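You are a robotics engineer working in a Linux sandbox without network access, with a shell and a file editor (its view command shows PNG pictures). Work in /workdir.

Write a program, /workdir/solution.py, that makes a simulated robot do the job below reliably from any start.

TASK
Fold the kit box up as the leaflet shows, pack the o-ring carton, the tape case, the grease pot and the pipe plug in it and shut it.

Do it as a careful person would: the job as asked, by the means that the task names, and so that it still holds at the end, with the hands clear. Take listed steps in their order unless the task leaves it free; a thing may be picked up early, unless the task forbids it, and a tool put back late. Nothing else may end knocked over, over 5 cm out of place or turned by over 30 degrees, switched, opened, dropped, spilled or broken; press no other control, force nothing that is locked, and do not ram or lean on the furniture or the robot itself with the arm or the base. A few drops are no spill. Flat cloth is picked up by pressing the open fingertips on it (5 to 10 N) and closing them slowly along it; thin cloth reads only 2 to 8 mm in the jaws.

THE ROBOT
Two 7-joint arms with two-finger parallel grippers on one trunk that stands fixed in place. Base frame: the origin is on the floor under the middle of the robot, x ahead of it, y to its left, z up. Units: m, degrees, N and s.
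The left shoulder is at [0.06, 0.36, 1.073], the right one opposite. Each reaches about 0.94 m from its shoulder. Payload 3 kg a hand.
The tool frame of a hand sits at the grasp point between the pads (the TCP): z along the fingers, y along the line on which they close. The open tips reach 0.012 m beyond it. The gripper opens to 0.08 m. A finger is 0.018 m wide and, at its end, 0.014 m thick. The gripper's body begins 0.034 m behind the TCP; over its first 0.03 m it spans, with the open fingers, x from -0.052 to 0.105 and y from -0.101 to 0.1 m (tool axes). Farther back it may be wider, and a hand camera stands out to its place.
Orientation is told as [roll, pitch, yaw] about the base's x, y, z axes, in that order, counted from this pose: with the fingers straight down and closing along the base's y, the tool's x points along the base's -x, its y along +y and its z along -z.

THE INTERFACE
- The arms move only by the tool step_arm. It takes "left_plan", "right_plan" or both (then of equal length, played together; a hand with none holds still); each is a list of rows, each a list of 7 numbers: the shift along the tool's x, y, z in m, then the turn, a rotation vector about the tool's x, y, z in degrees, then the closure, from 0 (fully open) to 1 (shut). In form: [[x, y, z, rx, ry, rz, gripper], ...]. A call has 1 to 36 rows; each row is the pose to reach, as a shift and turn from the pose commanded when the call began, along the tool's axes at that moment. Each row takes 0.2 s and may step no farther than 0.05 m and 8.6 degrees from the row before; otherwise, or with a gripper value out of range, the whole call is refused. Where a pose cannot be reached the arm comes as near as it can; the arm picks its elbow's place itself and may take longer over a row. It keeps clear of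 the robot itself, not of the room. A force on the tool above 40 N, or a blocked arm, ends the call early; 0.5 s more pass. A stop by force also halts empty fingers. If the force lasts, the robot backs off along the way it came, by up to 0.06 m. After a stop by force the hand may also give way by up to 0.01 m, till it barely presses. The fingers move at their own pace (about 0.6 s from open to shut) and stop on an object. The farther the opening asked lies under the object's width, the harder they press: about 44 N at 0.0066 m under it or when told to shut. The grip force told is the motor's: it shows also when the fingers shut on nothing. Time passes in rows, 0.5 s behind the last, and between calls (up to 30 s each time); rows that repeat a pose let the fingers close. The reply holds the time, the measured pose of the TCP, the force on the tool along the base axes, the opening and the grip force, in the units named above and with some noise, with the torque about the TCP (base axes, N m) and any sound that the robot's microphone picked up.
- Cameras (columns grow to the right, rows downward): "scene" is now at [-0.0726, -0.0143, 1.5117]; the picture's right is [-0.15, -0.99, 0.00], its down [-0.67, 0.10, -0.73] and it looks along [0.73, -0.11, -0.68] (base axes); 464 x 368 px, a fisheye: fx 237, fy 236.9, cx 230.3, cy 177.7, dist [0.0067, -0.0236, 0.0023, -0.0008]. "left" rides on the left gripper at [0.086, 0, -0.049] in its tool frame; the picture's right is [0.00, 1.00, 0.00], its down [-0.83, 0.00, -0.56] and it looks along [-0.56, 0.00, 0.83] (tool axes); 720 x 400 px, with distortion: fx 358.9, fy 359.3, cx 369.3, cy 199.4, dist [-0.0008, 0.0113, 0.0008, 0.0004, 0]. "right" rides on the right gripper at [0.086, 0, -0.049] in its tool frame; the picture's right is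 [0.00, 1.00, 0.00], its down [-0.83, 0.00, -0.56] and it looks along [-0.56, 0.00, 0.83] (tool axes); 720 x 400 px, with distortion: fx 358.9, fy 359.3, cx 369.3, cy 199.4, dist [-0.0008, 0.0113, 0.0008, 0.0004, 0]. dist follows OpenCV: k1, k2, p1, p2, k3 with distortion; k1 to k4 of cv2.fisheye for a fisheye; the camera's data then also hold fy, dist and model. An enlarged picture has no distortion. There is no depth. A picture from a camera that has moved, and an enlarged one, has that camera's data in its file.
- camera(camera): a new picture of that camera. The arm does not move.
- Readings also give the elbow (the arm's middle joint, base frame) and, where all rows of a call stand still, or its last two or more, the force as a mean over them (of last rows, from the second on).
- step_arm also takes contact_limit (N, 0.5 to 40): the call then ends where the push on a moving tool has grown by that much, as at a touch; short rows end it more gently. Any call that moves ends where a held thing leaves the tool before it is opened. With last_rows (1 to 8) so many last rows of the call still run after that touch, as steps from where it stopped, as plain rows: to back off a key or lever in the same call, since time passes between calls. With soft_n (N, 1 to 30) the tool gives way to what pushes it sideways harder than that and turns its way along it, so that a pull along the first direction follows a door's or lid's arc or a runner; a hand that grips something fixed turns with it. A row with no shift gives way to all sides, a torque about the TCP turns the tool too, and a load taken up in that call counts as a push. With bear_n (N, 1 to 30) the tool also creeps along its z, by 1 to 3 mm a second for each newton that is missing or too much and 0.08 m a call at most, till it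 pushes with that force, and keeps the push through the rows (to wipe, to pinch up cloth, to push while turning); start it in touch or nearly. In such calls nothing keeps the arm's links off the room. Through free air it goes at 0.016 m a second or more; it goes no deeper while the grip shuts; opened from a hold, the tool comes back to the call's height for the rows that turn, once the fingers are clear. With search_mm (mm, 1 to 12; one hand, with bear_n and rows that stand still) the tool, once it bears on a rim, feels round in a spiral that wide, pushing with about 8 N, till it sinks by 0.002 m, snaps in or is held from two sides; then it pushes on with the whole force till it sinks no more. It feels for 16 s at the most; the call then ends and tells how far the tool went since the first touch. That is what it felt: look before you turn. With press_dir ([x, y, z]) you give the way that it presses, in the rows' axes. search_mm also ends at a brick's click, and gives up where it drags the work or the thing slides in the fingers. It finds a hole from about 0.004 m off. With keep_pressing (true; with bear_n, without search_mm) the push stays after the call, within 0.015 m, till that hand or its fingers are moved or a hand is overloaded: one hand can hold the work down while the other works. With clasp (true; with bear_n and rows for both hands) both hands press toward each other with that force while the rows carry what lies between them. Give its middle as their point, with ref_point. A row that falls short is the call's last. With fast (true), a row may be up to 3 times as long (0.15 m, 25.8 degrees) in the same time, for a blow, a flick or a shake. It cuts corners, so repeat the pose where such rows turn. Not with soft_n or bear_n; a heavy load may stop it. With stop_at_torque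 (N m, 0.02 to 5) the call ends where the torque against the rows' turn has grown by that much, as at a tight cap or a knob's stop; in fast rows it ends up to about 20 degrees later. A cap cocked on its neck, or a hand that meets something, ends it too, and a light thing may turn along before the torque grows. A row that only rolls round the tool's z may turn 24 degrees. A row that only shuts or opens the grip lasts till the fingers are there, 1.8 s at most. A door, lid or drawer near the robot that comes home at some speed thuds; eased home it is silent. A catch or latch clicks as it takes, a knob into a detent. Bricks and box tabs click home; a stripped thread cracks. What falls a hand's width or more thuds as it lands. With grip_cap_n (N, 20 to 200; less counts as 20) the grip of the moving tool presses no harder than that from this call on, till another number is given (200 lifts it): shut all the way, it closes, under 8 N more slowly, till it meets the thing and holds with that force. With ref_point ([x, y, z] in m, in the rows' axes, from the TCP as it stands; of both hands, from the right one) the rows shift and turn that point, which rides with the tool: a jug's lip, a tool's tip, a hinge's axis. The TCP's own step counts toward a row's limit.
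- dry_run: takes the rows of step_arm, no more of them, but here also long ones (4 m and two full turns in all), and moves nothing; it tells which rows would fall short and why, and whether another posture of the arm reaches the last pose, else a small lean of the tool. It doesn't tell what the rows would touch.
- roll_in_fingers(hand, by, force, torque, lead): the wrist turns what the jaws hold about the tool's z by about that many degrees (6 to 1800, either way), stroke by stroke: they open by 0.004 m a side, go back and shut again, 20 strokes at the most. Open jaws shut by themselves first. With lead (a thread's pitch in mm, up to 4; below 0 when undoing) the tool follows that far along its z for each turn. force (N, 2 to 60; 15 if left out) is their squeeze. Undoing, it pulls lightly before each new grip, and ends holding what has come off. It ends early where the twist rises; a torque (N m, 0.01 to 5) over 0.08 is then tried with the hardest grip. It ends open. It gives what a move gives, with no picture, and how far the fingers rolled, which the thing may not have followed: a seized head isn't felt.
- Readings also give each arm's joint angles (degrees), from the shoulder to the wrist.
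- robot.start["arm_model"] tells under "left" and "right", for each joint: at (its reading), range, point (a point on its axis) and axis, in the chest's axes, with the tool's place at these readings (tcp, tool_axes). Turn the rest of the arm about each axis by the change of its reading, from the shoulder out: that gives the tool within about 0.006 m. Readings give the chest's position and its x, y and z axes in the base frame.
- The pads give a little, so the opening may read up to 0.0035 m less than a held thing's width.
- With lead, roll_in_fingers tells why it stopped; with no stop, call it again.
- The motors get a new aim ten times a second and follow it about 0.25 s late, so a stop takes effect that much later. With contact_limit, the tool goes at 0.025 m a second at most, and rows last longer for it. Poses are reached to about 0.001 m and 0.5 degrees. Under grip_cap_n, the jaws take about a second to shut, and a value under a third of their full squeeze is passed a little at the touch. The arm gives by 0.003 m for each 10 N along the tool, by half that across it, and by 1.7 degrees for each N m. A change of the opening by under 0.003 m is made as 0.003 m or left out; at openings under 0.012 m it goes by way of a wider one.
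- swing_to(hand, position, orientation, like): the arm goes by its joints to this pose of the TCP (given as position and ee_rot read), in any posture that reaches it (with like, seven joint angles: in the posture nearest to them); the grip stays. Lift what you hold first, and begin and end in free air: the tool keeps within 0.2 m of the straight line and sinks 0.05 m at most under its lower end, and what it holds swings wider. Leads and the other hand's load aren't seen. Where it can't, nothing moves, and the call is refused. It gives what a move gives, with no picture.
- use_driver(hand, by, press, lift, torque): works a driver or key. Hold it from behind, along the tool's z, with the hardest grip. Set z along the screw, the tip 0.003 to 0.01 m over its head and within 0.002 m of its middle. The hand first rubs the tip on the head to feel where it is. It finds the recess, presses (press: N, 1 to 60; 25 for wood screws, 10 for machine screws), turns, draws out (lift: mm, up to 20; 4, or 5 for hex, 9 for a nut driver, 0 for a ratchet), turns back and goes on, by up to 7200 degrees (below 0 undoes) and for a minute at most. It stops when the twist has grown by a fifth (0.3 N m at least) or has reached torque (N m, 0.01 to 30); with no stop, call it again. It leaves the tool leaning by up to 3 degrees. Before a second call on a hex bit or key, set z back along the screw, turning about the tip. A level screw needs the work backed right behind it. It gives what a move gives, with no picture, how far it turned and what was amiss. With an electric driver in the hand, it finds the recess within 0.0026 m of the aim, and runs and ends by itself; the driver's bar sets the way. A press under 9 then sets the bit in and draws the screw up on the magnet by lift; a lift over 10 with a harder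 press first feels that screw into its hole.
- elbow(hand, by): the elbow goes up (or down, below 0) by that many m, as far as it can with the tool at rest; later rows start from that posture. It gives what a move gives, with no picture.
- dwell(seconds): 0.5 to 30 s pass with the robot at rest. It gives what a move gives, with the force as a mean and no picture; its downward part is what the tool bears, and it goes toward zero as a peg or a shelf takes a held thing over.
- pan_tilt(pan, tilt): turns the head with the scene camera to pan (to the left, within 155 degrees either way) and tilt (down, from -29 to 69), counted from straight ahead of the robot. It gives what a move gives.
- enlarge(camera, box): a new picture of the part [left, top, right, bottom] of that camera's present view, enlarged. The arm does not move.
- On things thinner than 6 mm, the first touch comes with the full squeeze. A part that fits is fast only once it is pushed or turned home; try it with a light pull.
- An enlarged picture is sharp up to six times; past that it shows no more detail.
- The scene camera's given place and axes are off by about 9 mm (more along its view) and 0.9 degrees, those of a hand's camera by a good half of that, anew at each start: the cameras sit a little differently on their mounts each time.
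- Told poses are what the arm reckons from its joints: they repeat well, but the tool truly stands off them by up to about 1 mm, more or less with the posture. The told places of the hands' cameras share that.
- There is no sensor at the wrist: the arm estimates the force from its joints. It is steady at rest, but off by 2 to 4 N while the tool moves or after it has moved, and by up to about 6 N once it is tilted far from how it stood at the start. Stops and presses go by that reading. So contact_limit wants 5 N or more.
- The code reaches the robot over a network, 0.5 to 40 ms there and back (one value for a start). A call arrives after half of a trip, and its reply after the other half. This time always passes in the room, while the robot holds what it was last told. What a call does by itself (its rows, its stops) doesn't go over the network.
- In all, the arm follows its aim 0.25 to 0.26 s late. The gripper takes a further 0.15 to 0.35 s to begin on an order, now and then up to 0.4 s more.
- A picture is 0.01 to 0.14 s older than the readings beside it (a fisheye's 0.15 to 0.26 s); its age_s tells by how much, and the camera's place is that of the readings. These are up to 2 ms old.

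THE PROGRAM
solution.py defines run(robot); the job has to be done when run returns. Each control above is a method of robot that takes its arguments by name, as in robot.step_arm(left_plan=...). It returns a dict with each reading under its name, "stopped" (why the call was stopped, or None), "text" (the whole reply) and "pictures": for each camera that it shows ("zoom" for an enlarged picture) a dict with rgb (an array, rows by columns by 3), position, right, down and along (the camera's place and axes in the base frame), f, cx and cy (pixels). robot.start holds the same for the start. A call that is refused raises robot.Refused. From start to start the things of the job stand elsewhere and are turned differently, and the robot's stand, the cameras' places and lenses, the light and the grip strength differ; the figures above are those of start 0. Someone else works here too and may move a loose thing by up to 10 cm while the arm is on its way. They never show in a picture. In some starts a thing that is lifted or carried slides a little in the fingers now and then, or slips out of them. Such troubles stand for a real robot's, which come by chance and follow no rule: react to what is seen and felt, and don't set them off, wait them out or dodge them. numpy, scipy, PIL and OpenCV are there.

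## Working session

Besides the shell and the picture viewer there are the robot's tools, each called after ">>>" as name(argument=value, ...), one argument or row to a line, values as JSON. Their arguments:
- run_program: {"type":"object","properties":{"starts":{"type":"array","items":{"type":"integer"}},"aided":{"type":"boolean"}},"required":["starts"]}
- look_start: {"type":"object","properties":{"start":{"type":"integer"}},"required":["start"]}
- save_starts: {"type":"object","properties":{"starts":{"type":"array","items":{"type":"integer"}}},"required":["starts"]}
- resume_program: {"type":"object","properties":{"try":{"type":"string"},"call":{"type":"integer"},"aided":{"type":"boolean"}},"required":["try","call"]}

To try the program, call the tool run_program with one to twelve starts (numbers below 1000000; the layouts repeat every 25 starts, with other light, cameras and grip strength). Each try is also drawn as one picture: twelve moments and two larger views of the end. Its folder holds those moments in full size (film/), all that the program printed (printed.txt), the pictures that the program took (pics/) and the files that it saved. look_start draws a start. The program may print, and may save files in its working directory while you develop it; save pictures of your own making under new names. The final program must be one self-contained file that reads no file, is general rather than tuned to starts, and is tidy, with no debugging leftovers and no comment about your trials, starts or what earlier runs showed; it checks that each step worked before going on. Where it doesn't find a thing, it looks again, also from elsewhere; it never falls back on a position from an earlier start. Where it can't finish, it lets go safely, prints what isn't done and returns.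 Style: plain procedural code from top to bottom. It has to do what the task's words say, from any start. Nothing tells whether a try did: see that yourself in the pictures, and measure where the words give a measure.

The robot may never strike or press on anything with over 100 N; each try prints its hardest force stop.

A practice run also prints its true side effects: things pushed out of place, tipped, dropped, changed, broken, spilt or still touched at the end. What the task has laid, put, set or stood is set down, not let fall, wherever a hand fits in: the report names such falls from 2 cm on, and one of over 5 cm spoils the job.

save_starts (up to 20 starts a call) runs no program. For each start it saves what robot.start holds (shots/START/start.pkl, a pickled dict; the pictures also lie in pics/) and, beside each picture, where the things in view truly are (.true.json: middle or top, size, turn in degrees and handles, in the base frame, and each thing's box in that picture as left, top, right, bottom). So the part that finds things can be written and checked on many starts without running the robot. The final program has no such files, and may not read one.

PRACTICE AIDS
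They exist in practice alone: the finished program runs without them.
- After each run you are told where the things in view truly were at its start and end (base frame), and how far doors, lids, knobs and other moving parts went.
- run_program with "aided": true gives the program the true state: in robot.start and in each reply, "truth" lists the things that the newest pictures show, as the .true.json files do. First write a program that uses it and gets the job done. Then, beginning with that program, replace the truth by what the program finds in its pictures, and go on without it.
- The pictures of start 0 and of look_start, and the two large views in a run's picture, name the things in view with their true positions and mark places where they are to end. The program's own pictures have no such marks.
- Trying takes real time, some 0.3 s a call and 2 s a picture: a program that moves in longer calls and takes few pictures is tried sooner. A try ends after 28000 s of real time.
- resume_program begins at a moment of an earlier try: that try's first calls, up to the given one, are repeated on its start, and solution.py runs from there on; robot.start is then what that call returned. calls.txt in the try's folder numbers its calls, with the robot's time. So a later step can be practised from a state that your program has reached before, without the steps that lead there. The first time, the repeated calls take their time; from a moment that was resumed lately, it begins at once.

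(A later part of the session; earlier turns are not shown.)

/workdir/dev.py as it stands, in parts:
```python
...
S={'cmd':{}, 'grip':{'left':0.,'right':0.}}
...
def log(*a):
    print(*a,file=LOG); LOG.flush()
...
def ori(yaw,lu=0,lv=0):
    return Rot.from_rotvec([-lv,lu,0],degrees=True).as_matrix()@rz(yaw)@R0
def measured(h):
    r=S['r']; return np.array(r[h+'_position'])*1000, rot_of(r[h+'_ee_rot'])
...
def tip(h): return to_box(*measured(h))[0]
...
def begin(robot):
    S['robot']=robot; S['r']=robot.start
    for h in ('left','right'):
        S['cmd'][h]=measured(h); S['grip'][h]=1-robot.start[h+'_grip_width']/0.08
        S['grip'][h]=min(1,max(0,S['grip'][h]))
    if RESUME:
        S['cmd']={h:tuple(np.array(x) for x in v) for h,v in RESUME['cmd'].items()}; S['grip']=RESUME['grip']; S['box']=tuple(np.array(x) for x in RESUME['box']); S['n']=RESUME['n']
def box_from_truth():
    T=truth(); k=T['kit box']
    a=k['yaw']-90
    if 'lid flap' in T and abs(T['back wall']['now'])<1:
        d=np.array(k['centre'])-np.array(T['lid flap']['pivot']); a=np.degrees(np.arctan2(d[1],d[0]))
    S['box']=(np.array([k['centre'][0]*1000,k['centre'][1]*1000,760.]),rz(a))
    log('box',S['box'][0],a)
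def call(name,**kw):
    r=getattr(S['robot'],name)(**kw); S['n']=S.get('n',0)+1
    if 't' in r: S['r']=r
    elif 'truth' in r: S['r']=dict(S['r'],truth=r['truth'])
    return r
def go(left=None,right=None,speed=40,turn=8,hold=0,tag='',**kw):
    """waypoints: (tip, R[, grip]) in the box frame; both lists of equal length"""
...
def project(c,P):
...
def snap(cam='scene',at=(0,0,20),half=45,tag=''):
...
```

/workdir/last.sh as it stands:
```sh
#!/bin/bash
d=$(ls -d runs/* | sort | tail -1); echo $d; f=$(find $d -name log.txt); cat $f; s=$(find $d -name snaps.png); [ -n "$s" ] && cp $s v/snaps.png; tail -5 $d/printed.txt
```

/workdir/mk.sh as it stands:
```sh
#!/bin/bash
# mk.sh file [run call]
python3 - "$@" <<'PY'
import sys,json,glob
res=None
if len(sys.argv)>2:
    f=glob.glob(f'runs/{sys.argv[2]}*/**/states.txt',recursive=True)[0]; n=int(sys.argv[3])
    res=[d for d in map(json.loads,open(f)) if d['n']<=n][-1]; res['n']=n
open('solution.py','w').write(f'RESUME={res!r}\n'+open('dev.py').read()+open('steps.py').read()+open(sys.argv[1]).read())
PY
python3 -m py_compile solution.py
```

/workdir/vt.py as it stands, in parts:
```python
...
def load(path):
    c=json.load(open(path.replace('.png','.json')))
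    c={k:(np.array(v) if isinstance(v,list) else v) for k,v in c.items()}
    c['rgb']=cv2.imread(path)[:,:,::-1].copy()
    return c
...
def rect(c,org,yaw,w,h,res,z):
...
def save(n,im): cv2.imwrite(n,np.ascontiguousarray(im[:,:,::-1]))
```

View /workdir/v/snaps.png

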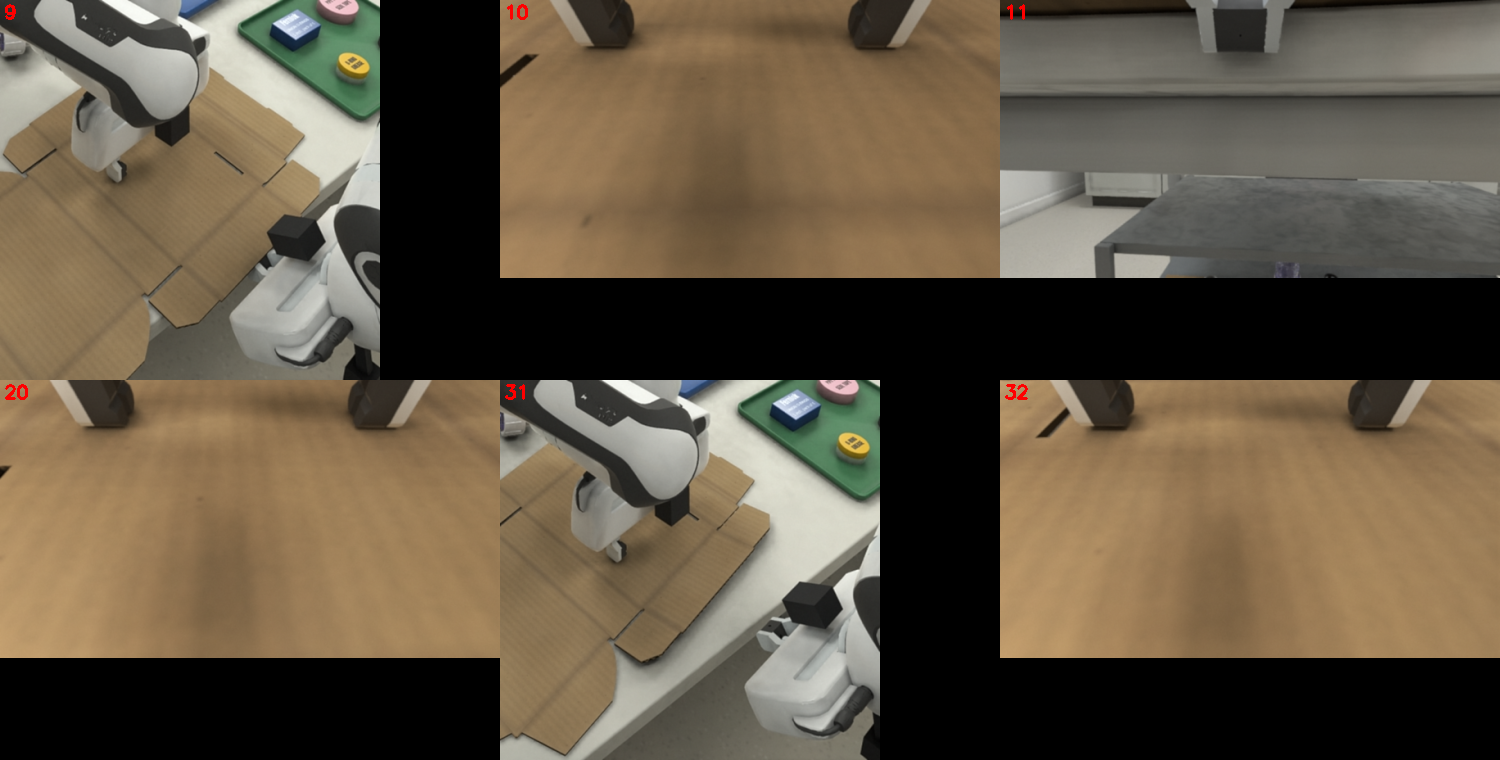

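```bash
cd /workdir
cat > e1.py <<'EOF'
def run(robot):
    begin(robot); box_from_truth()
    L=ori(0,0,3); R=ori(90,0,-20)
    go(left=((0,60,100),ori(-90),0),right=((0,-200,120),R,0))
    go(left=((0,100,100),L,0),right=((0,-55,100),R,0),tag='above')
    go(left=((0,100,15),L,0),right=((0,-55,15),R,0),hold=1)
    go(left=((0,100,3),L,0),right=((0,-55,-3),R,0),speed=4,hold=2)
    snap();snap('left')
    for v in (96,94,92):
        go(left=((0,v,3),L,0),hold=3,tag=f'v{v}')
    snap('left')
    for a in (10,20,30,40,50):
        t=np.radians(a)
        go(left=((0,92-48*(1-np.cos(t)),3+48*np.sin(t)),L,0),speed=4,hold=1,tag=f'a{a}')
        if a in (20,40): snap('left')
    go(left=((0,110,45),L,0),speed=10,hold=3,tag='away')
    snap()
EOF
./mk.sh e1.py 008 6
```

```text
(no output)
```

>>> resume_program(
  try="008_start15",
  call=6,
  aided=true,
)

```text
start 15: the program ran to its end; ended at 35 s after 20 calls; force stops 0; side effects: kit box is still touched; picture: runs/009_start15/film.png
truly, at the start (base frame, m): kit box middle [0.621, -0.054, 0.761], turned 53.0 degrees; o-ring carton middle [0.851, -0.284, 0.775], turned -46.0 degrees; kit box inside top [0.62, -0.053, 0.763], turned 53.0 degrees; tape case middle [0.915, -0.352, 0.774], turned -46.0 degrees; grease pot middle [0.791, -0.343, 0.775], turned -46.0 degrees; pipe plug middle [0.856, -0.41, 0.775], turned -31.0 degrees; kit box back wall middle [0.54, 0.006, 0.761], turned to 0.0 degrees (shut 90.0, open 0.0); kit box right side middle [0.687, 0.035, 0.761], turned to -0.0 degrees (shut 90.0, open 0.0); kit box right back ear middle [0.606, 0.095, 0.761], turned to -0.0 degrees (shut 90.0, open 0.0); outlet tailpiece middle [0.753, 0.084, 0.791], turned -159.0 degrees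; outlet union nut middle [0.746, 0.101, 0.791], turned 21.0 degrees; clear check valve middle [0.724, 0.158, 0.791], turned 21.0 degrees; kit box front wall middle [0.702, -0.114, 0.761], turned to 0.0 degrees (shut 90.0, open 0.0); kit box lid middle [0.463, 0.063, 0.761], turned to -0.0 degrees (shut 90.0, open 0.0); kit box right lid wing middle [0.521, 0.145, 0.761], turned to 0.0 degrees (shut 90.0, open 0.0); kit box right front ear middle [0.769, -0.026, 0.761], turned to 0.0 degrees (shut 90.0, open 0.0)
truly, at the end (base frame, m): kit box middle [0.592, -0.092, 0.761], turned 50.0 degrees; kit box inside top [0.591, -0.091, 0.763], turned 50.0 degrees; kit box left side middle [0.521, -0.177, 0.762], turned to 0.0 degrees (shut 90.0, open 0.0); kit box right side middle [0.663, -0.007, 0.762], turned to 0.3 degrees (shut 90.0, open 0.0); kit box left back ear middle [0.445, -0.112, 0.762], turned to 0.0 degrees (shut 90.0, open 0.0); kit box right back ear middle [0.586, 0.057, 0.762], turned to 0.0 degrees (shut 90.0, open 0.0); kit box left front ear middle [0.6, -0.242, 0.762], turned to 0.0 degrees (shut 90.0, open 0.0); kit box right front ear middle [0.742, -0.073, 0.762], turned to 0.0 degrees (shut 90.0, open 0.0); kit box back wall middle [0.515, -0.027, 0.761], turned to 0.0 degrees (shut 90.0, open 0.0); kit box front wall middle [0.67, -0.156, 0.762], turned to 0.0 degrees (shut 90.0, open 0.0); outlet tailpiece middle [0.753, 0.084, 0.791], turned -159.0 degrees; outlet union nut middle [0.746, 0.101, 0.791], turned 21.0 degrees; kit box wall top middle [0.691, -0.174, 0.762], turned to -0.0 degrees (shut 90.0, open 0.0); kit box inner wall middle [0.711, -0.191, 0.762], turned to -0.0 degrees (shut 90.0, open 0.0); clear check valve middle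 [0.724, 0.158, 0.791], turned 21.0 degrees; kit box left lid wing middle [0.375, -0.041, 0.762], turned to 0.0 degrees (shut 90.0, open 0.0)
truly, parts that move: kit box back wall turns from 90 (shut) to 0 (open) degrees: 0 at the start, 0 to 0 on the way, 0 at the end; kit box right side turns from 90 (shut) to 0 (open) degrees: -0 at the start, -0 to 0.3 on the way, 0.3 at the end; kit box right back ear turns from 90 (shut) to 0 (open) degrees: -0 at the start, -0 to -0 on the way, 0 at the end; kit box front wall turns from 90 (shut) to 0 (open) degrees: 0 at the start, 0 to 0 on the way, 0 at the end; kit box lid turns from 90 (shut) to 0 (open) degrees: -0 at the start, -0 to -0 on the way, -0 at the end; kit box right lid wing turns from 90 (shut) to 0 (open) degrees: 0 at the start, 0 to 0 on the way, 0 at the end; kit box right front ear turns from 90 (shut) to 0 (open) degrees: 0 at the start, 0 to 0 on the way, 0 at the end; kit box wall top turns from 90 (shut) to 0 (open) degrees: 0 at the start, 0 to 0 on the way, -0 at the end
```

```bash
cd /workdir; ./last.sh
```

```text
runs/009_start15
box [592. -92. 760.] -40.0
#7  t=14 L[ -0.1  60.  100.2] F[ 0.   2.9 -0.3] g80 R[   0.1 -200.2  120.2] F[-0.6 -0.1 -1.9] g80 |  box[0. 0. 2.] y50 t0
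#8 above t=17 L[  0.2  99.8 100. ] F[ 0.   1.7 -0.1] g80 R[ -0.4 -55.2 100.2] F[-1.3 -0.5 -2.4] g80 |  box[0. 0. 2.] y50 t0
#9  t=19 L[-0.  99.2 14.9] F[-0.2  1.2  0.8] g80 R[ -0.1 -55.   14.6] F[-0.4  0.5 -0.9] g80 |  box[0. 0. 2.] y50 t0
#10  t=21 L[-0.3 99.2  3.2] F[0.5 0.9 0.5] g80 R[ -0.2 -54.6   6.1] F[-5.6 -1.9 21.5] g80 |  box[0. 0. 1.] y50 t0
#14 v96 t=23 L[-0.3 95.5  3.1] F[0.8 2.3 2. ] g80 |  box[0. 0. 1.] y50 t0
#15 v94 t=25 L[-0.4 94.2  3.4] F[0.5 2.7 0.6] g80 |  box[0. 0. 1.] y50 t0
#16 v92 t=26 L[-0.3 94.1  3.1] F[0.1 6.1 1.4] g80 |  box[0. 0. 1.] y50 t0
#18 a10 t=27 L[ 0.  90.5 11.5] F[-0.1  1.4 -0.5] g80 |  box[0. 0. 1.] y50 t0
#19 a20 t=29 L[-0.3 88.5 19.8] F[0.  1.8 0.3] g80 |  box[0. 0. 1.] y50 t0
#21 a30 t=30 L[-0.3 85.  27.8] F[0.  2.8 0.7] g80 |  box[0. 0. 1.] y50 t0
#22 a40 t=31 L[-0.5 80.2 34.1] F[-0.3  1.9  0.1] g80 |  box[0. 0. 1.] y50 t0
#24 a50 t=33 L[-0.3 74.3 40.3] F[-0.8  2.1  0.6] g80 |  box[0. 0. 1.] y50 t0
#25 away t=35 L[ -0.5 108.8  45.4] F[-0.1  1.8  1.4] g80 |  box[0. 0. 1.] y50 t0
```

View /workdir/v/snaps.png

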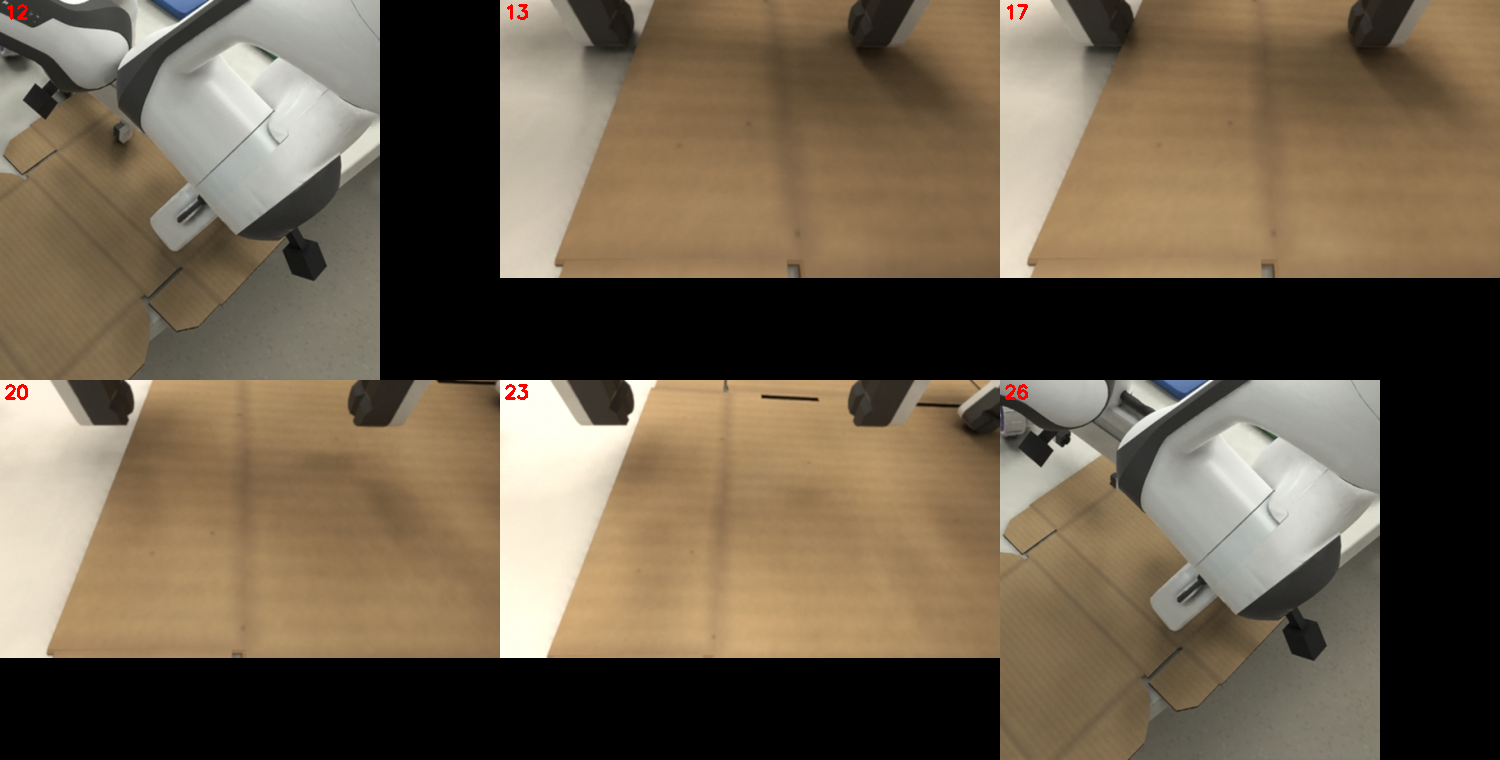

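```bash
cd /workdir; cat > e1.py <<'EOF'
def zoom(cam,P,half):
    c=call('camera',camera=cam)['pictures'][cam]
    o,B=S['box']; x,y=project(c,(o+B@np.array(P,float))/1000)
    log(x,y)
    x=np.clip(x,half,720-half); y=np.clip(y,half*.75,400-half*.75)
    call('enlarge',camera=cam,box=[int(x-half),int(y-half*.75),int(x+half),int(y+half*.75)])
def run(robot):
    begin(robot); box_from_truth()
    R=ori(-90,0,-56)
    go(left=((0,40,250),ori(-90),0.6),right=((0,-260,250),ori(0),0))
    go(right=((0,-170,200),ori(90,0,-56),0))
    go(left=((0,40,150),ori(90),0.7),right=((0,-150,190),ori(90,0,-56),0),hold=2)
    zoom('right',(0,40,165),60)
    zoom('right',(0,40,220),250)
    go(left=((0,40,150),ori(0),0.7),hold=2)
    zoom('right',(0,40,165),60)
    zoom('right',(0,40,220),250)
    go(left=((0,40,150),ori(-50),0),hold=2)
    zoom('right',(30,70,165),60)
    go(left=((0,40,150),ori(-90),1),hold=2)
    zoom('right',(0,40,165),60)
EOF
./mk.sh e1.py
```

```text
(no output)
```

>>> run_program(
  starts=[15],
  aided=true,
)

```text
start 15: the program ran to its end; ended at 21 s after 19 calls; force stops 0; side effects: none; picture: runs/010_start15/film.png
truly, at the start (base frame, m): kit box middle [0.621, -0.054, 0.761], turned 53.0 degrees; o-ring carton middle [0.851, -0.284, 0.775], turned -46.0 degrees; kit box inside top [0.62, -0.053, 0.763], turned 53.0 degrees; tape case middle [0.915, -0.352, 0.774], turned -46.0 degrees; grease pot middle [0.791, -0.343, 0.775], turned -46.0 degrees; pipe plug middle [0.856, -0.41, 0.775], turned -31.0 degrees; kit box back wall middle [0.54, 0.006, 0.761], turned to 0.0 degrees (shut 90.0, open 0.0); kit box right side middle [0.687, 0.035, 0.761], turned to -0.0 degrees (shut 90.0, open 0.0); kit box right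 back ear middle [0.606, 0.095, 0.761], turned to -0.0 degrees (shut 90.0, open 0.0); outlet tailpiece middle [0.753, 0.084, 0.791], turned -159.0 degrees; outlet union nut middle [0.746, 0.101, 0.791], turned 21.0 degrees; clear check valve middle [0.724, 0.158, 0.791], turned 21.0 degrees; kit box front wall middle [0.702, -0.114, 0.761], turned to 0.0 degrees (shut 90.0, open 0.0); kit box lid middle [0.463, 0.063, 0.761], turned to -0.0 degrees (shut 90.0, open 0.0); kit box right lid wing middle [0.521, 0.145, 0.761], turned to 0.0 degrees (shut 90.0, open 0.0); kit box right front ear middle [0.769, -0.026, 0.761], turned to 0.0 degrees (shut 90.0, open 0.0)
truly, at the end (base frame, m): kit box middle [0.621, -0.054, 0.761], turned 53.0 degrees; o-ring carton middle [0.851, -0.284, 0.775], turned -46.0 degrees; kit box inside top [0.62, -0.053, 0.763], turned 53.0 degrees; tape case middle [0.915, -0.352, 0.774], turned -46.0 degrees; grease pot middle [0.791, -0.343, 0.775], turned -46.0 degrees; pipe plug middle [0.856, -0.41, 0.775], turned -31.0 degrees; kit box right side middle [0.687, 0.035, 0.761], turned to -0.0 degrees (shut 90.0, open 0.0); kit box front wall middle [0.702, -0.114, 0.761], turned to 0.0 degrees (shut 90.0, open 0.0); kit box back wall middle [0.54, 0.006, 0.761], turned to 0.0 degrees (shut 90.0, open 0.0); outlet tailpiece middle [0.753, 0.084, 0.791], turned -159.0 degrees; kit box left side middle [0.555, -0.143, 0.761], turned to -0.0 degrees (shut 90.0, open 0.0); kit box right back ear middle [0.606, 0.095, 0.761], turned to -0.0 degrees (shut 90.0, open 0.0); kit box right front ear middle [0.769, -0.026, 0.761], turned to 0.0 degrees (shut 90.0, open 0.0); outlet union nut middle [0.746, 0.101, 0.791], turned 21.0 degrees;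 kit box wall top middle [0.724, -0.13, 0.761], turned to 0.0 degrees (shut 90.0, open 0.0); kit box left back ear middle [0.475, -0.083, 0.761], turned to -0.0 degrees (shut 90.0, open 0.0)
truly, parts that move: kit box back wall turns from 90 (shut) to 0 (open) degrees: 0 at the start, 0 to 0 on the way, 0 at the end; kit box right side turns from 90 (shut) to 0 (open) degrees: -0 at the start, -0 to -0 on the way, -0 at the end; kit box right back ear turns from 90 (shut) to 0 (open) degrees: -0 at the start, -0 to -0 on the way, -0 at the end; kit box front wall turns from 90 (shut) to 0 (open) degrees: 0 at the start, 0 to 0 on the way, 0 at the end; kit box lid turns from 90 (shut) to 0 (open) degrees: -0 at the start, -0 to -0 on the way, -0 at the end; kit box right lid wing turns from 90 (shut) to 0 (open) degrees: 0 at the start, 0 to 0 on the way, 0 at the end; kit box right front ear turns from 90 (shut) to 0 (open) degrees: 0 at the start, 0 to 0 on the way, 0 at the end; kit box wall top turns from 90 (shut) to 0 (open) degrees: 0 at the start, 0 to 0 on the way, 0 at the end
```

```bash
cd /workdir; ./last.sh; python3 -c "
from vt import *
import glob
z=[cv2.resize(load(f)['rgb'][::-1,::-1],(640,480)) for f in sorted(glob.glob('runs/010*/pics/*zoom.png'))]
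save('v/a.png',np.vstack([np.hstack(z[:3]),np.hstack(z[3:6])]))
"
```

```text
runs/010_start15
box [621. -54. 760.] -37.0
#1  t=4 L[  0.1  39.7 249.9] F[0.2 2.1 0. ] g32 R[  -0.4 -260.2  249.3] F[ 0.   0.  -1.4] g80 |  box[0. 0. 1.] y53 t0
#2  t=7 R[  -0.9 -170.3  199.5] F[-2.9  1.1 -1.2] g80 |  box[0. 0. 1.] y53 t0
#4  t=13 L[  0.3  39.6 149.8] F[0.8 0.1 0.7] g24 R[   0.2 -150.4  190.2] F[-1.4  0.1 -3. ] g80 |  box[0. 0. 1.] y53 t0
369.68689818767916 210.77467065893092
369.7423063784044 279.065689840474
#9  t=17 L[  0.2  39.2 149.8] F[ 0.2  1.6 -1.2] g24 |  box[0. 0. 1.] y53 t0
369.5834121909504 210.80712146427973
369.63075189364827 279.1174222794752
#14  t=19 L[ -0.4  39.3 150.1] F[0.4 2.2 0.2] g80 |  box[0. 0. 1.] y53 t0
335.93498796850594 209.47313386366008
#17  t=21 L[ -0.2  39.3 150.4] F[-1.1  1.6 -0.6] g0 |  box[0. 0. 1.] y53 t0
369.5834121909504 210.80712146427973
```

View /workdir/v/a.png

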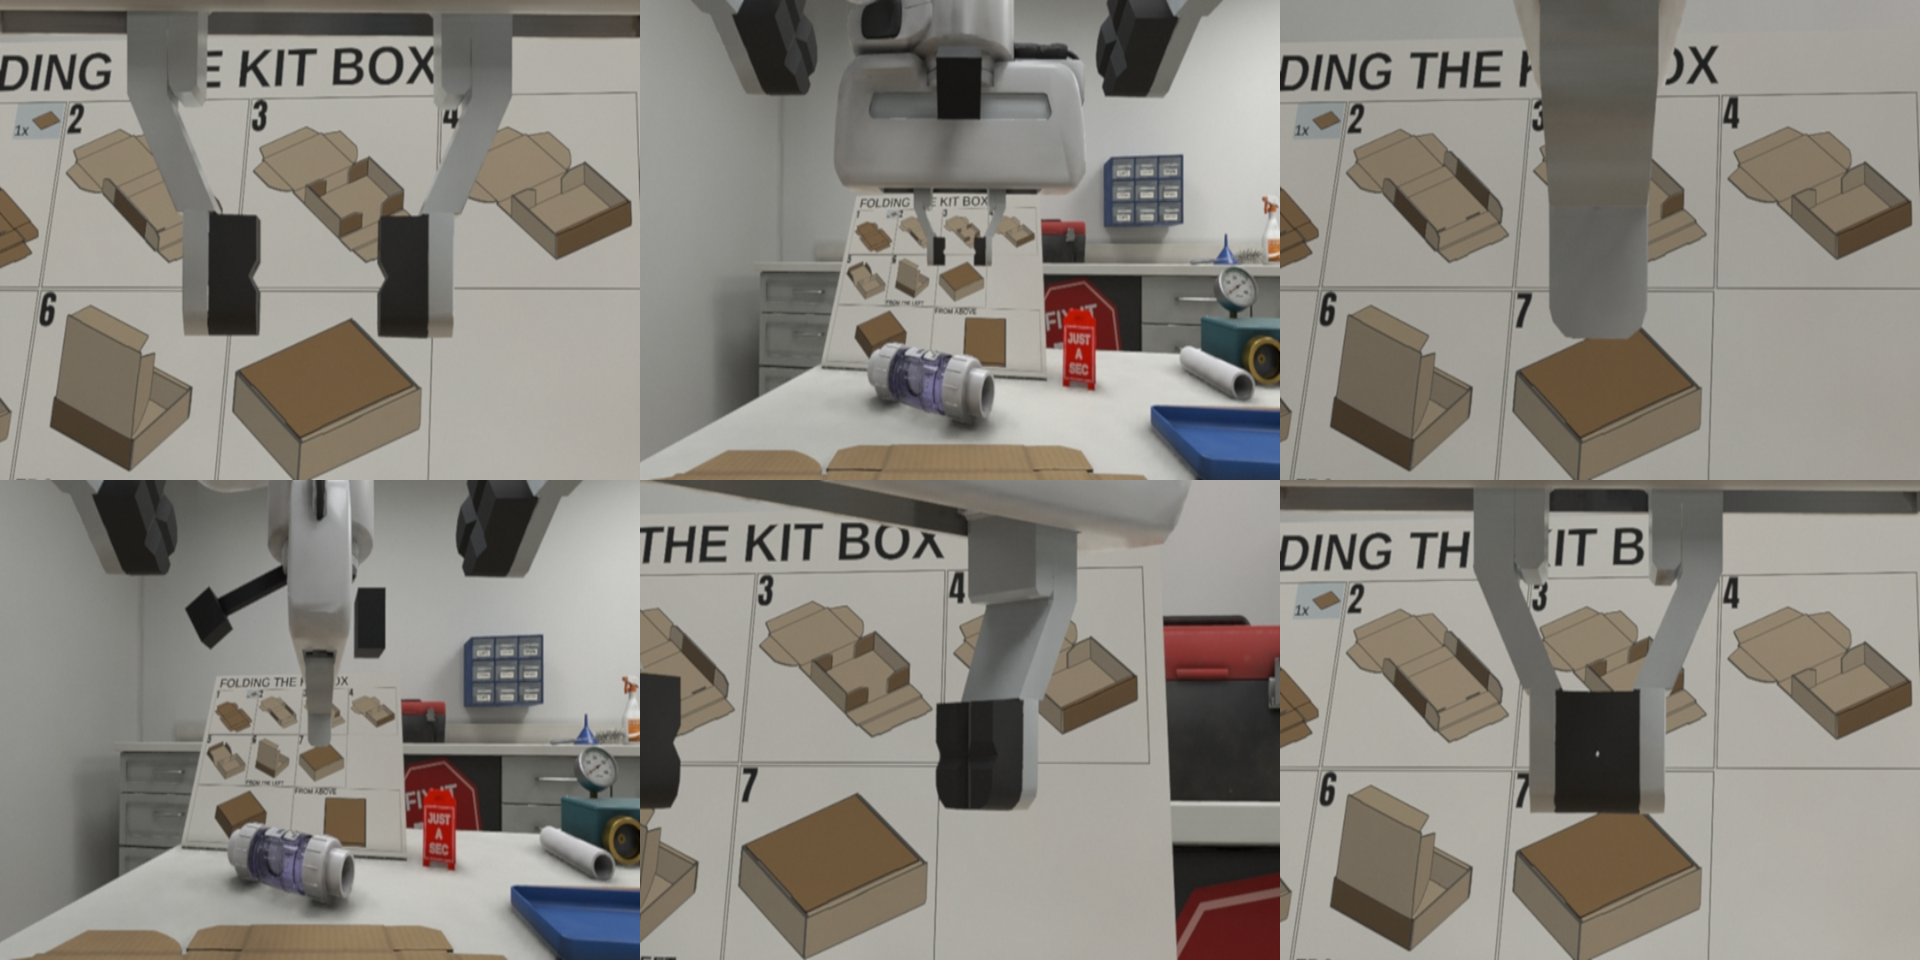

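```bash
cd /workdir
cat > e1.py <<'EOF'
def run(robot):
    begin(robot); box_from_truth()
    R=ori(90,0,-20)
    go(left=((0,60,100),ori(-90),0),right=((0,-200,120),R,0))
    L=ori(0,0,2.5)
    go(left=((0,100,100),L,0),right=((0,-55,100),R,0),tag='above')
    go(left=((0,100,15),L,0),right=((0,-55,15),R,0),hold=1)
    go(left=((0,100,1),L,0),right=((0,-55,-3),R,0),speed=4,hold=2)
    go(left=((0,90,1.5),L,0),speed=3,hold=3,tag='pad')
    for w in (3,4.5,6,8,11,15,20):
        go(left=((0,90-48+np.sqrt(48**2-(w-3)**2),w),L,0),hold=1,tag=f'w{w}')
    go(left=((0,110,45),L,0),speed=10,hold=3,tag='away')
    L=ori(0,0,0)
    go(left=((0,155,30),L,1),hold=3)
    go(left=((0,155,-1),L,1),speed=6,hold=2)
    go(left=((0,144,-0.5),L,1),speed=3,hold=3,tag='back')
    for w in (1,2.5,4,6,9,13,18):
        go(left=((0,144-48+np.sqrt(48**2-(w-1)**2),w),L,1),hold=1,tag=f'w{w}')
    go(left=((0,160,45),L,1),speed=10,hold=3,tag='away')
EOF
./mk.sh e1.py 008 6
```

```text
(no output)
```

>>> resume_program(
  try="008_start15",
  call=6,
  aided=true,
)

```text
start 15: the program ran to its end; ended at 46 s after 24 calls; force stops 0; side effects: kit box is still touched; picture: runs/011_start15/film.png
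truly, at the start (base frame, m): kit box middle [0.621, -0.054, 0.761], turned 53.0 degrees; o-ring carton middle [0.851, -0.284, 0.775], turned -46.0 degrees; kit box inside top [0.62, -0.053, 0.763], turned 53.0 degrees; tape case middle [0.915, -0.352, 0.774], turned -46.0 degrees; grease pot middle [0.791, -0.343, 0.775], turned -46.0 degrees; pipe plug middle [0.856, -0.41, 0.775], turned -31.0 degrees; kit box back wall middle [0.54, 0.006, 0.761], turned to 0.0 degrees (shut 90.0, open 0.0); kit box right side middle [0.687, 0.035, 0.761], turned to -0.0 degrees (shut 90.0, open 0.0); kit box right back ear middle [0.606, 0.095, 0.761], turned to -0.0 degrees (shut 90.0, open 0.0); outlet tailpiece middle [0.753, 0.084, 0.791], turned -159.0 degrees; outlet union nut middle [0.746, 0.101, 0.791], turned 21.0 degrees; clear check valve middle [0.724, 0.158, 0.791], turned 21.0 degrees; kit box front wall middle [0.702, -0.114, 0.761], turned to 0.0 degrees (shut 90.0, open 0.0); kit box lid middle [0.463, 0.063, 0.761], turned to -0.0 degrees (shut 90.0, open 0.0); kit box right lid wing middle [0.521, 0.145, 0.761], turned to 0.0 degrees (shut 90.0, open 0.0); kit box right front ear middle [0.769, -0.026, 0.761], turned to 0.0 degrees (shut 90.0, open 0.0)
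truly, at the end (base frame, m): kit box middle [0.592, -0.092, 0.761], turned 50.0 degrees; kit box inside top [0.591, -0.091, 0.763], turned 50.0 degrees; kit box left side middle [0.521, -0.177, 0.762], turned to 0.4 degrees (shut 90.0, open 0.0); kit box right side middle [0.663, -0.007, 0.763], turned to 3.7 degrees (shut 90.0, open 0.0); kit box left back ear middle [0.445, -0.112, 0.762], turned to 0.0 degrees (shut 90.0, open 0.0); kit box front wall middle [0.67, -0.156, 0.762], turned to 0.0 degrees (shut 90.0, open 0.0); kit box back wall middle [0.515, -0.027, 0.761], turned to 0.0 degrees (shut 90.0, open 0.0); clear check valve middle [0.726, 0.153, 0.791], turned 22.0 degrees; kit box right back ear middle [0.586, 0.057, 0.763], turned to 0.0 degrees (shut 90.0, open 0.0); kit box right front ear middle [0.742, -0.073, 0.763], turned to 0.0 degrees (shut 90.0, open 0.0); kit box wall top middle [0.691, -0.174, 0.762], turned to -0.0 degrees (shut 90.0, open 0.0); kit box inner wall middle [0.711, -0.191, 0.762], turned to -0.0 degrees (shut 90.0, open 0.0); inlet union nut middle [0.703, 0.21, 0.791], turned -158.0 degrees; inlet tailpiece middle [0.696, 0.227, 0.791], turned 22.0 degrees; kit box left lid wing middle [0.375, -0.041, 0.762], turned to 0.0 degrees (shut 90.0, open 0.0); kit box lid middle [0.442, 0.034, 0.762], turned to -0.0 degrees (shut 90.0, open 0.0)
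truly, parts that move: kit box back wall turns from 90 (shut) to 0 (open) degrees: 0 at the start, 0 to 0 on the way, 0 at the end; kit box right side turns from 90 (shut) to 0 (open) degrees: -0 at the start, -0 to 20.3 on the way, 3.7 at the end; kit box right back ear turns from 90 (shut) to 0 (open) degrees: -0 at the start, -0 to -0 on the way, 0 at the end; kit box front wall turns from 90 (shut) to 0 (open) degrees: 0 at the start, 0 to 0 on the way, 0 at the end; kit box lid turns from 90 (shut) to 0 (open) degrees: -0 at the start, -0 to -0 on the way, -0 at the end; kit box right lid wing turns from 90 (shut) to 0 (open) degrees: 0 at the start, 0 to 0 on the way, 0 at the end; kit box right front ear turns from 90 (shut) to 0 (open) degrees: 0 at the start, 0 to 0 on the way, 0 at the end; kit box left side turns from 90 (shut) to 0 (open) degrees: 0 at the start, 0 to 0.4 on the way, 0.4 at the end
```

```bash
cd /workdir; ./last.sh
```

```text
runs/011_start15
box [592. -92. 760.] -40.0
#7  t=14 L[ -0.1  60.  100.2] F[ 0.   2.9 -0.3] g80 R[   0.1 -200.2  120.2] F[-0.6 -0.1 -1.9] g80 |  box[0. 0. 2.] y50 t0
#8 above t=17 L[  0.   99.  100.4] F[0.4 2.2 0. ] g80 R[ -0.4 -55.1 100. ] F[-1.7 -0.2 -2.4] g80 |  box[0. 0. 2.] y50 t0
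#9  t=19 L[-0.  99.1 14.9] F[-0.   1.4  0. ] g80 R[ -0.2 -55.2  15.1] F[-0.8  0.5 -1.7] g80 |  box[0. 0. 2.] y50 t0
#10  t=21 L[-0.2 99.   2.3] F[-0.8  1.7  4.2] g80 R[  0.4 -55.    6.4] F[-5.8 -1.5 20.7] g80 |  box[-0.6  0.8  1. ] y50 t0
#11 pad t=24 L[-0.2 94.4  2.2] F[-1.5  8.4  1. ] g80 |  box[-0.6  0.8  1. ] y50 t0
#12 w3 t=24 L[-0.4 94.1  3.2] F[ 0.7  9.  -0.3] g80 | RS=1 box[0. 0. 1.] y50 t0
#13 w4.5 t=25 L[-0.5 94.   4.2] F[ 0.3  8.3 -1.3] g80 | RS=2 box[0. 0. 1.] y50 t0
#14 w6 t=26 L[-0.7 94.   5.5] F[ 1.   8.5 -2.4] g80 | RS=4 box[0. 0. 1.] y50 t0
#15 w8 t=27 L[-0.6 93.8  6.8] F[ 1.8  9.1 -2.9] g80 | RS=6 box[0. 0. 1.] y50 t0
#16 w11 t=28 L[-0.8 93.4 10.8] F[ 1.4 11.  -2.5] g80 | RS=10 box[0. 0. 1.] y50 t0
#17 w15 t=29 L[-0.6 92.6 14.2] F[ 0.3 10.5 -2.6] g80 | RS=14 box[0. 0. 2.] y50 t0
#18 w20 t=30 L[-0.6 90.8 19. ] F[-0.7 10.9 -0.7] g80 | RS=20 box[0. 0. 2.] y50 t0
#19 away t=32 L[ -0.1 109.2  45.3] F[-1.   1.3 -0.3] g80 | RS=4 box[0. 0. 1.] y50 t0
#20  t=34 L[ -0.2 154.3  30.7] F[ 1.   1.4 -0.3] g0 | RS=4 box[0. 0. 1.] y50 t0
#21  t=36 L[  2.3 156.3  10.3] F[-3.1  0.7 20. ] g0 | RS=4 box[0. 0. 1.] y50 t0
#22 back t=38 L[  1.4 146.3  10. ] F[-3.2  3.7 16.7] g0 | RS=4 box[0. 0. 1.] y50 t0
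#23 w1 t=38 L[  1.7 146.2  10.1] F[-3.5  3.4 15.5] g0 | RS=4 box[0. 0. 1.] y50 t0
#24 w2.5 t=39 L[  1.3 146.1  10.7] F[-3.   3.4 14.5] g0 | RS=4 box[0. 0. 1.] y50 t0
#25 w4 t=40 L[  1.  145.8  11.1] F[-1.6  4.  12.1] g0 | RS=4 box[0. 0. 1.] y50 t0
#26 w6 t=41 L[  1.5 145.2  12.1] F[-1.9  2.9  9.3] g0 | RS=4 box[0. 0. 1.] y50 t0
#27 w9 t=42 L[  0.1 144.4  12.7] F[-1.8  1.4  6.1] g0 | RS=4 box[0. 0. 1.] y50 t0
#28 w13 t=43 L[ -0.2 142.5  14.2] F[0.1 1.9 1.4] g0 | RS=4 box[0. 0. 1.] y50 t0
#29 w18 t=44 L[ -0.2 140.9  18.5] F[ 1.5  1.9 -0.5] g0 | RS=4 box[0. 0. 1.] y50 t0
#30 away t=46 L[ -0.2 159.2  45.9] F[ 0.9  2.5 -1. ] g0 | RS=4 box[0. 0. 1.] y50 t0
```

```bash
cd /workdir
cat > geo.py <<'EOF'
import json,numpy as np,collections
A=collections.defaultdict(list)
for s in range(25):
    T={}
    for c in ['scene','left','right']:
        for t in json.load(open(f'shots/{s}/pics/000_{c}.true.json'))['things']: T[t['name']]=t
    k=T['kit box']; c=np.array(k['centre'][:2])
    pts=[np.array(T[n][f][:2]) for n in ('kit box lid flap','kit box lid') if n in T for f in ('pivot','centre')]
    d=sum(c-p for p in pts) if pts else None
    if d is None: continue
    a=np.arctan2(d[1],d[0]); B=np.array([[np.cos(a),np.sin(a)],[-np.sin(a),np.cos(a)]])
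    for n,t in T.items():
        if n.startswith('kit box'):
            for f in ('pivot','centre','top'):
                if f in t: A[n,f].append(B@(np.array(t[f][:2])-c)*1000)
    if 'clear check valve' in T: print(s,T['clear check valve']['centre'],T['clear check valve']['yaw'])
for k in sorted(A): print(k,len(A[k]),np.round(np.mean(A[k],0),1))
EOF
python3 geo.py; python3 -c "
from vt import *
D='runs/004_start0/pics/'
out=None
for n in ['013_left','014_zoom','015_zoom','016_zoom','017_zoom','018_zoom']:
    c=load(D+n+'.png')
    im,ok=rect(c,[0.645-0.06*.927,-0.037+0.06*.375],-22,0.32,0.52,0.0004,0.7625)
    if out is None: out=im
    else: out[ok]=im[ok]
save('v/blank.png',out)
"
```

```text
4 [0.724, 0.229, 0.791] 21.0
6 [0.724, 0.158, 0.791] 21.0
8 [0.724, 0.228, 0.791] 21.0
9 [0.724, 0.229, 0.791] 21.0
10 [0.724, 0.229, 0.791] 21.0
11 [0.724, 0.229, 0.791] 21.0
12 [0.689, 0.123, 0.791] 21.0
13 [0.724, 0.158, 0.791] 21.0
15 [0.724, 0.158, 0.791] 21.0
17 [0.724, 0.229, 0.791] 21.0
18 [0.724, 0.229, 0.791] 21.0
19 [0.724, 0.229, 0.791] 21.0
21 [0.724, 0.158, 0.791] 21.0
22 [0.653, 0.087, 0.791] 21.0
23 [0.724, 0.229, 0.791] 21.0
('kit box', 'centre') 18 [0. 0.]
('kit box back wall', 'centre') 18 [-100.7   -0. ]
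('kit box back wall', 'pivot') 18 [-76.6   0.2]
('kit box front wall', 'centre') 2 [100.5   0.4]
('kit box front wall', 'pivot') 2 [76.5  0.7]
('kit box inside', 'top') 18 [-1.7  0.2]
('kit box left back ear', 'centre') 8 [-100.2 -110.4]
('kit box left back ear', 'pivot') 8 [ -73.2 -111.2]
('kit box left front ear', 'centre') 3 [ 102.8 -110.9]
('kit box left front ear', 'pivot') 3 [  73.6 -111.2]
('kit box left lid wing', 'centre') 10 [-198.9 -100.3]
('kit box left lid wing', 'pivot') 10 [-196.1  -82. ]
('kit box left side', 'centre') 5 [   0.2 -111. ]
('kit box left side', 'pivot') 5 [  0.  -86.3]
('kit box lid', 'centre') 18 [-196.2    0. ]
('kit box lid', 'pivot') 18 [-124.5    0. ]
('kit box lid flap', 'centre') 12 [-2.872e+02 -1.000e-01]
('kit box lid flap', 'pivot') 12 [-267.4   -0. ]
('kit box right back ear', 'centre') 18 [-100.3  110.6]
('kit box right back ear', 'pivot') 18 [-73.2 111.3]
('kit box right front ear', 'centre') 1 [102.3 110.6]
('kit box right front ear', 'pivot') 1 [ 73.1 111.3]
('kit box right lid wing', 'centre') 18 [-199.3  100.3]
('kit box right lid wing', 'pivot') 18 [-196.2   82. ]
('kit box right side', 'centre') 10 [-1.000e-01  1.109e+02]
('kit box right side', 'pivot') 10 [ 0.1 86.7]
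```

View /workdir/v/blank.png

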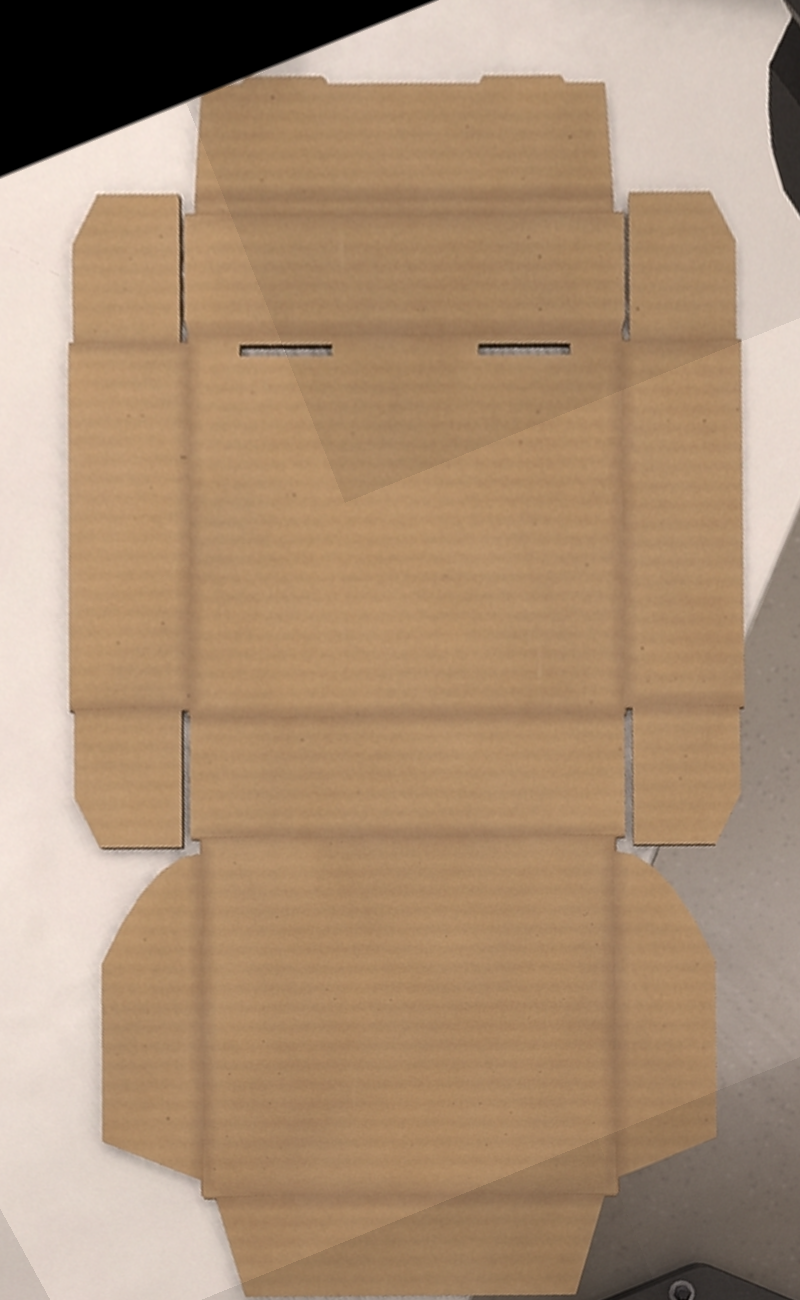

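```bash
cd /workdir
cat > maps.py <<'EOF'
from vt import *
import pickle
ims=[]
for s in (15,21,6,4,10,22):
    d=pickle.load(open(f'shots/{s}/start.pkl','rb'))
    T={}
    for c in ['scene','left','right']:
        for t in json.load(open(f'shots/{s}/pics/000_{c}.true.json'))['things']: T[t['name']]=t
    v=np.array(T['clear check valve']['centre'][:2]); a=np.array([.7071,-.7071]); n=np.array([.7071,.7071])
    org=v+0.08*a-0.17*n
    P=d.get('pictures',d); out=None
    for c in ('scene','left','right'):
        im,ok=rect(P[c],org,-45,0.6,0.9,0.0015,0.76)
        if out is None: out=im
        else: out[ok]=im[ok]
    im=np.ascontiguousarray(out)
    for x in np.arange(-0.3,.51,0.1):
        for y in np.arange(-0.4,0.11,0.1):
            cv2.circle(im,(int(im.shape[1]/2-(y+0.17)/0.0015),int(im.shape[0]/2-(x-0.08)/0.0015)),2 if abs(y)>.01 or abs(x)>.01 else 4,(255,0,0),-1)
    cv2.putText(im,str(s),(5,25),0,1,(255,0,0),2)
    ims.append(im)
save('v/a.png',np.vstack([np.hstack(ims[i*3:i*3+3]) for i in range(2)]))
for s in range(25):
    T={}
    for c in ['scene','left','right']:
        for t in json.load(open(f'shots/{s}/pics/000_{c}.true.json'))['things']: T[t['name']]=t
    if 'clear check valve' not in T: continue
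    v=np.array(T['clear check valve']['centre'][:2])
    f=lambda p:np.round([(p-v)@a*1000,(p-v)@n*1000])
    print(s,'tray',f((np.array(T['tape case']['centre'][:2])+T['grease pot']['centre'][:2])/2),T['tape case']['yaw'],'box',f(np.array(T['kit box']['centre'][:2])),T['kit box']['yaw']-45)
EOF
python3 maps.py
```

```text
1 tray [ 473. -252.] -38.0 box [  52. -227.] -17.0
2 tray [ 475. -266.] -43.0 box [  98. -216.] 9.0
3 tray [ 469. -273.] -46.0 box [  89. -240.] 26.0
4 tray [ 482. -246.] -45.0 box [ 143. -257.] 0.0
5 tray [ 456. -258.] -45.0 box [  52. -258.] 11.0
6 tray [ 447. -261.] -43.0 box [  91. -259.] 5.0
7 tray [ 466. -268.] -47.0 box [  93. -240.] 5.0
8 tray [ 470. -267.] -34.0 box [  91. -209.] -19.0
9 tray [ 445. -267.] -42.0 box [ 129. -248.] -7.0
10 tray [ 429. -280.] -42.0 box [ 107. -266.] 1.0
11 tray [ 430. -261.] -132.0 box [ 100. -222.] 27.0
12 tray [ 446. -267.] -49.0 box [ 109. -219.] -1.0
13 tray [ 418. -252.] -57.0 box [  76. -191.] -3.0
14 tray [ 474. -266.] -45.0 box [ 143. -225.] 29.0
15 tray [ 449. -266.] -46.0 box [  77. -223.] 8.0
17 tray [ 419. -252.] 139.0 box [  91. -198.] 13.0
18 tray [ 472. -252.] -35.0 box [ 110. -245.] -8.0
19 tray [ 472. -252.] -44.0 box [  64. -214.] -20.0
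21 tray [ 451. -249.] -39.0 box [  91. -222.] -12.0
22 tray [ 435. -271.] 51.0 box [  91. -249.] -1.0
23 tray [ 426. -260.] 122.0 box [  57. -212.] -15.0
24 tray [ 432. -244.] -47.0 box [  72. -233.] 9.0
```

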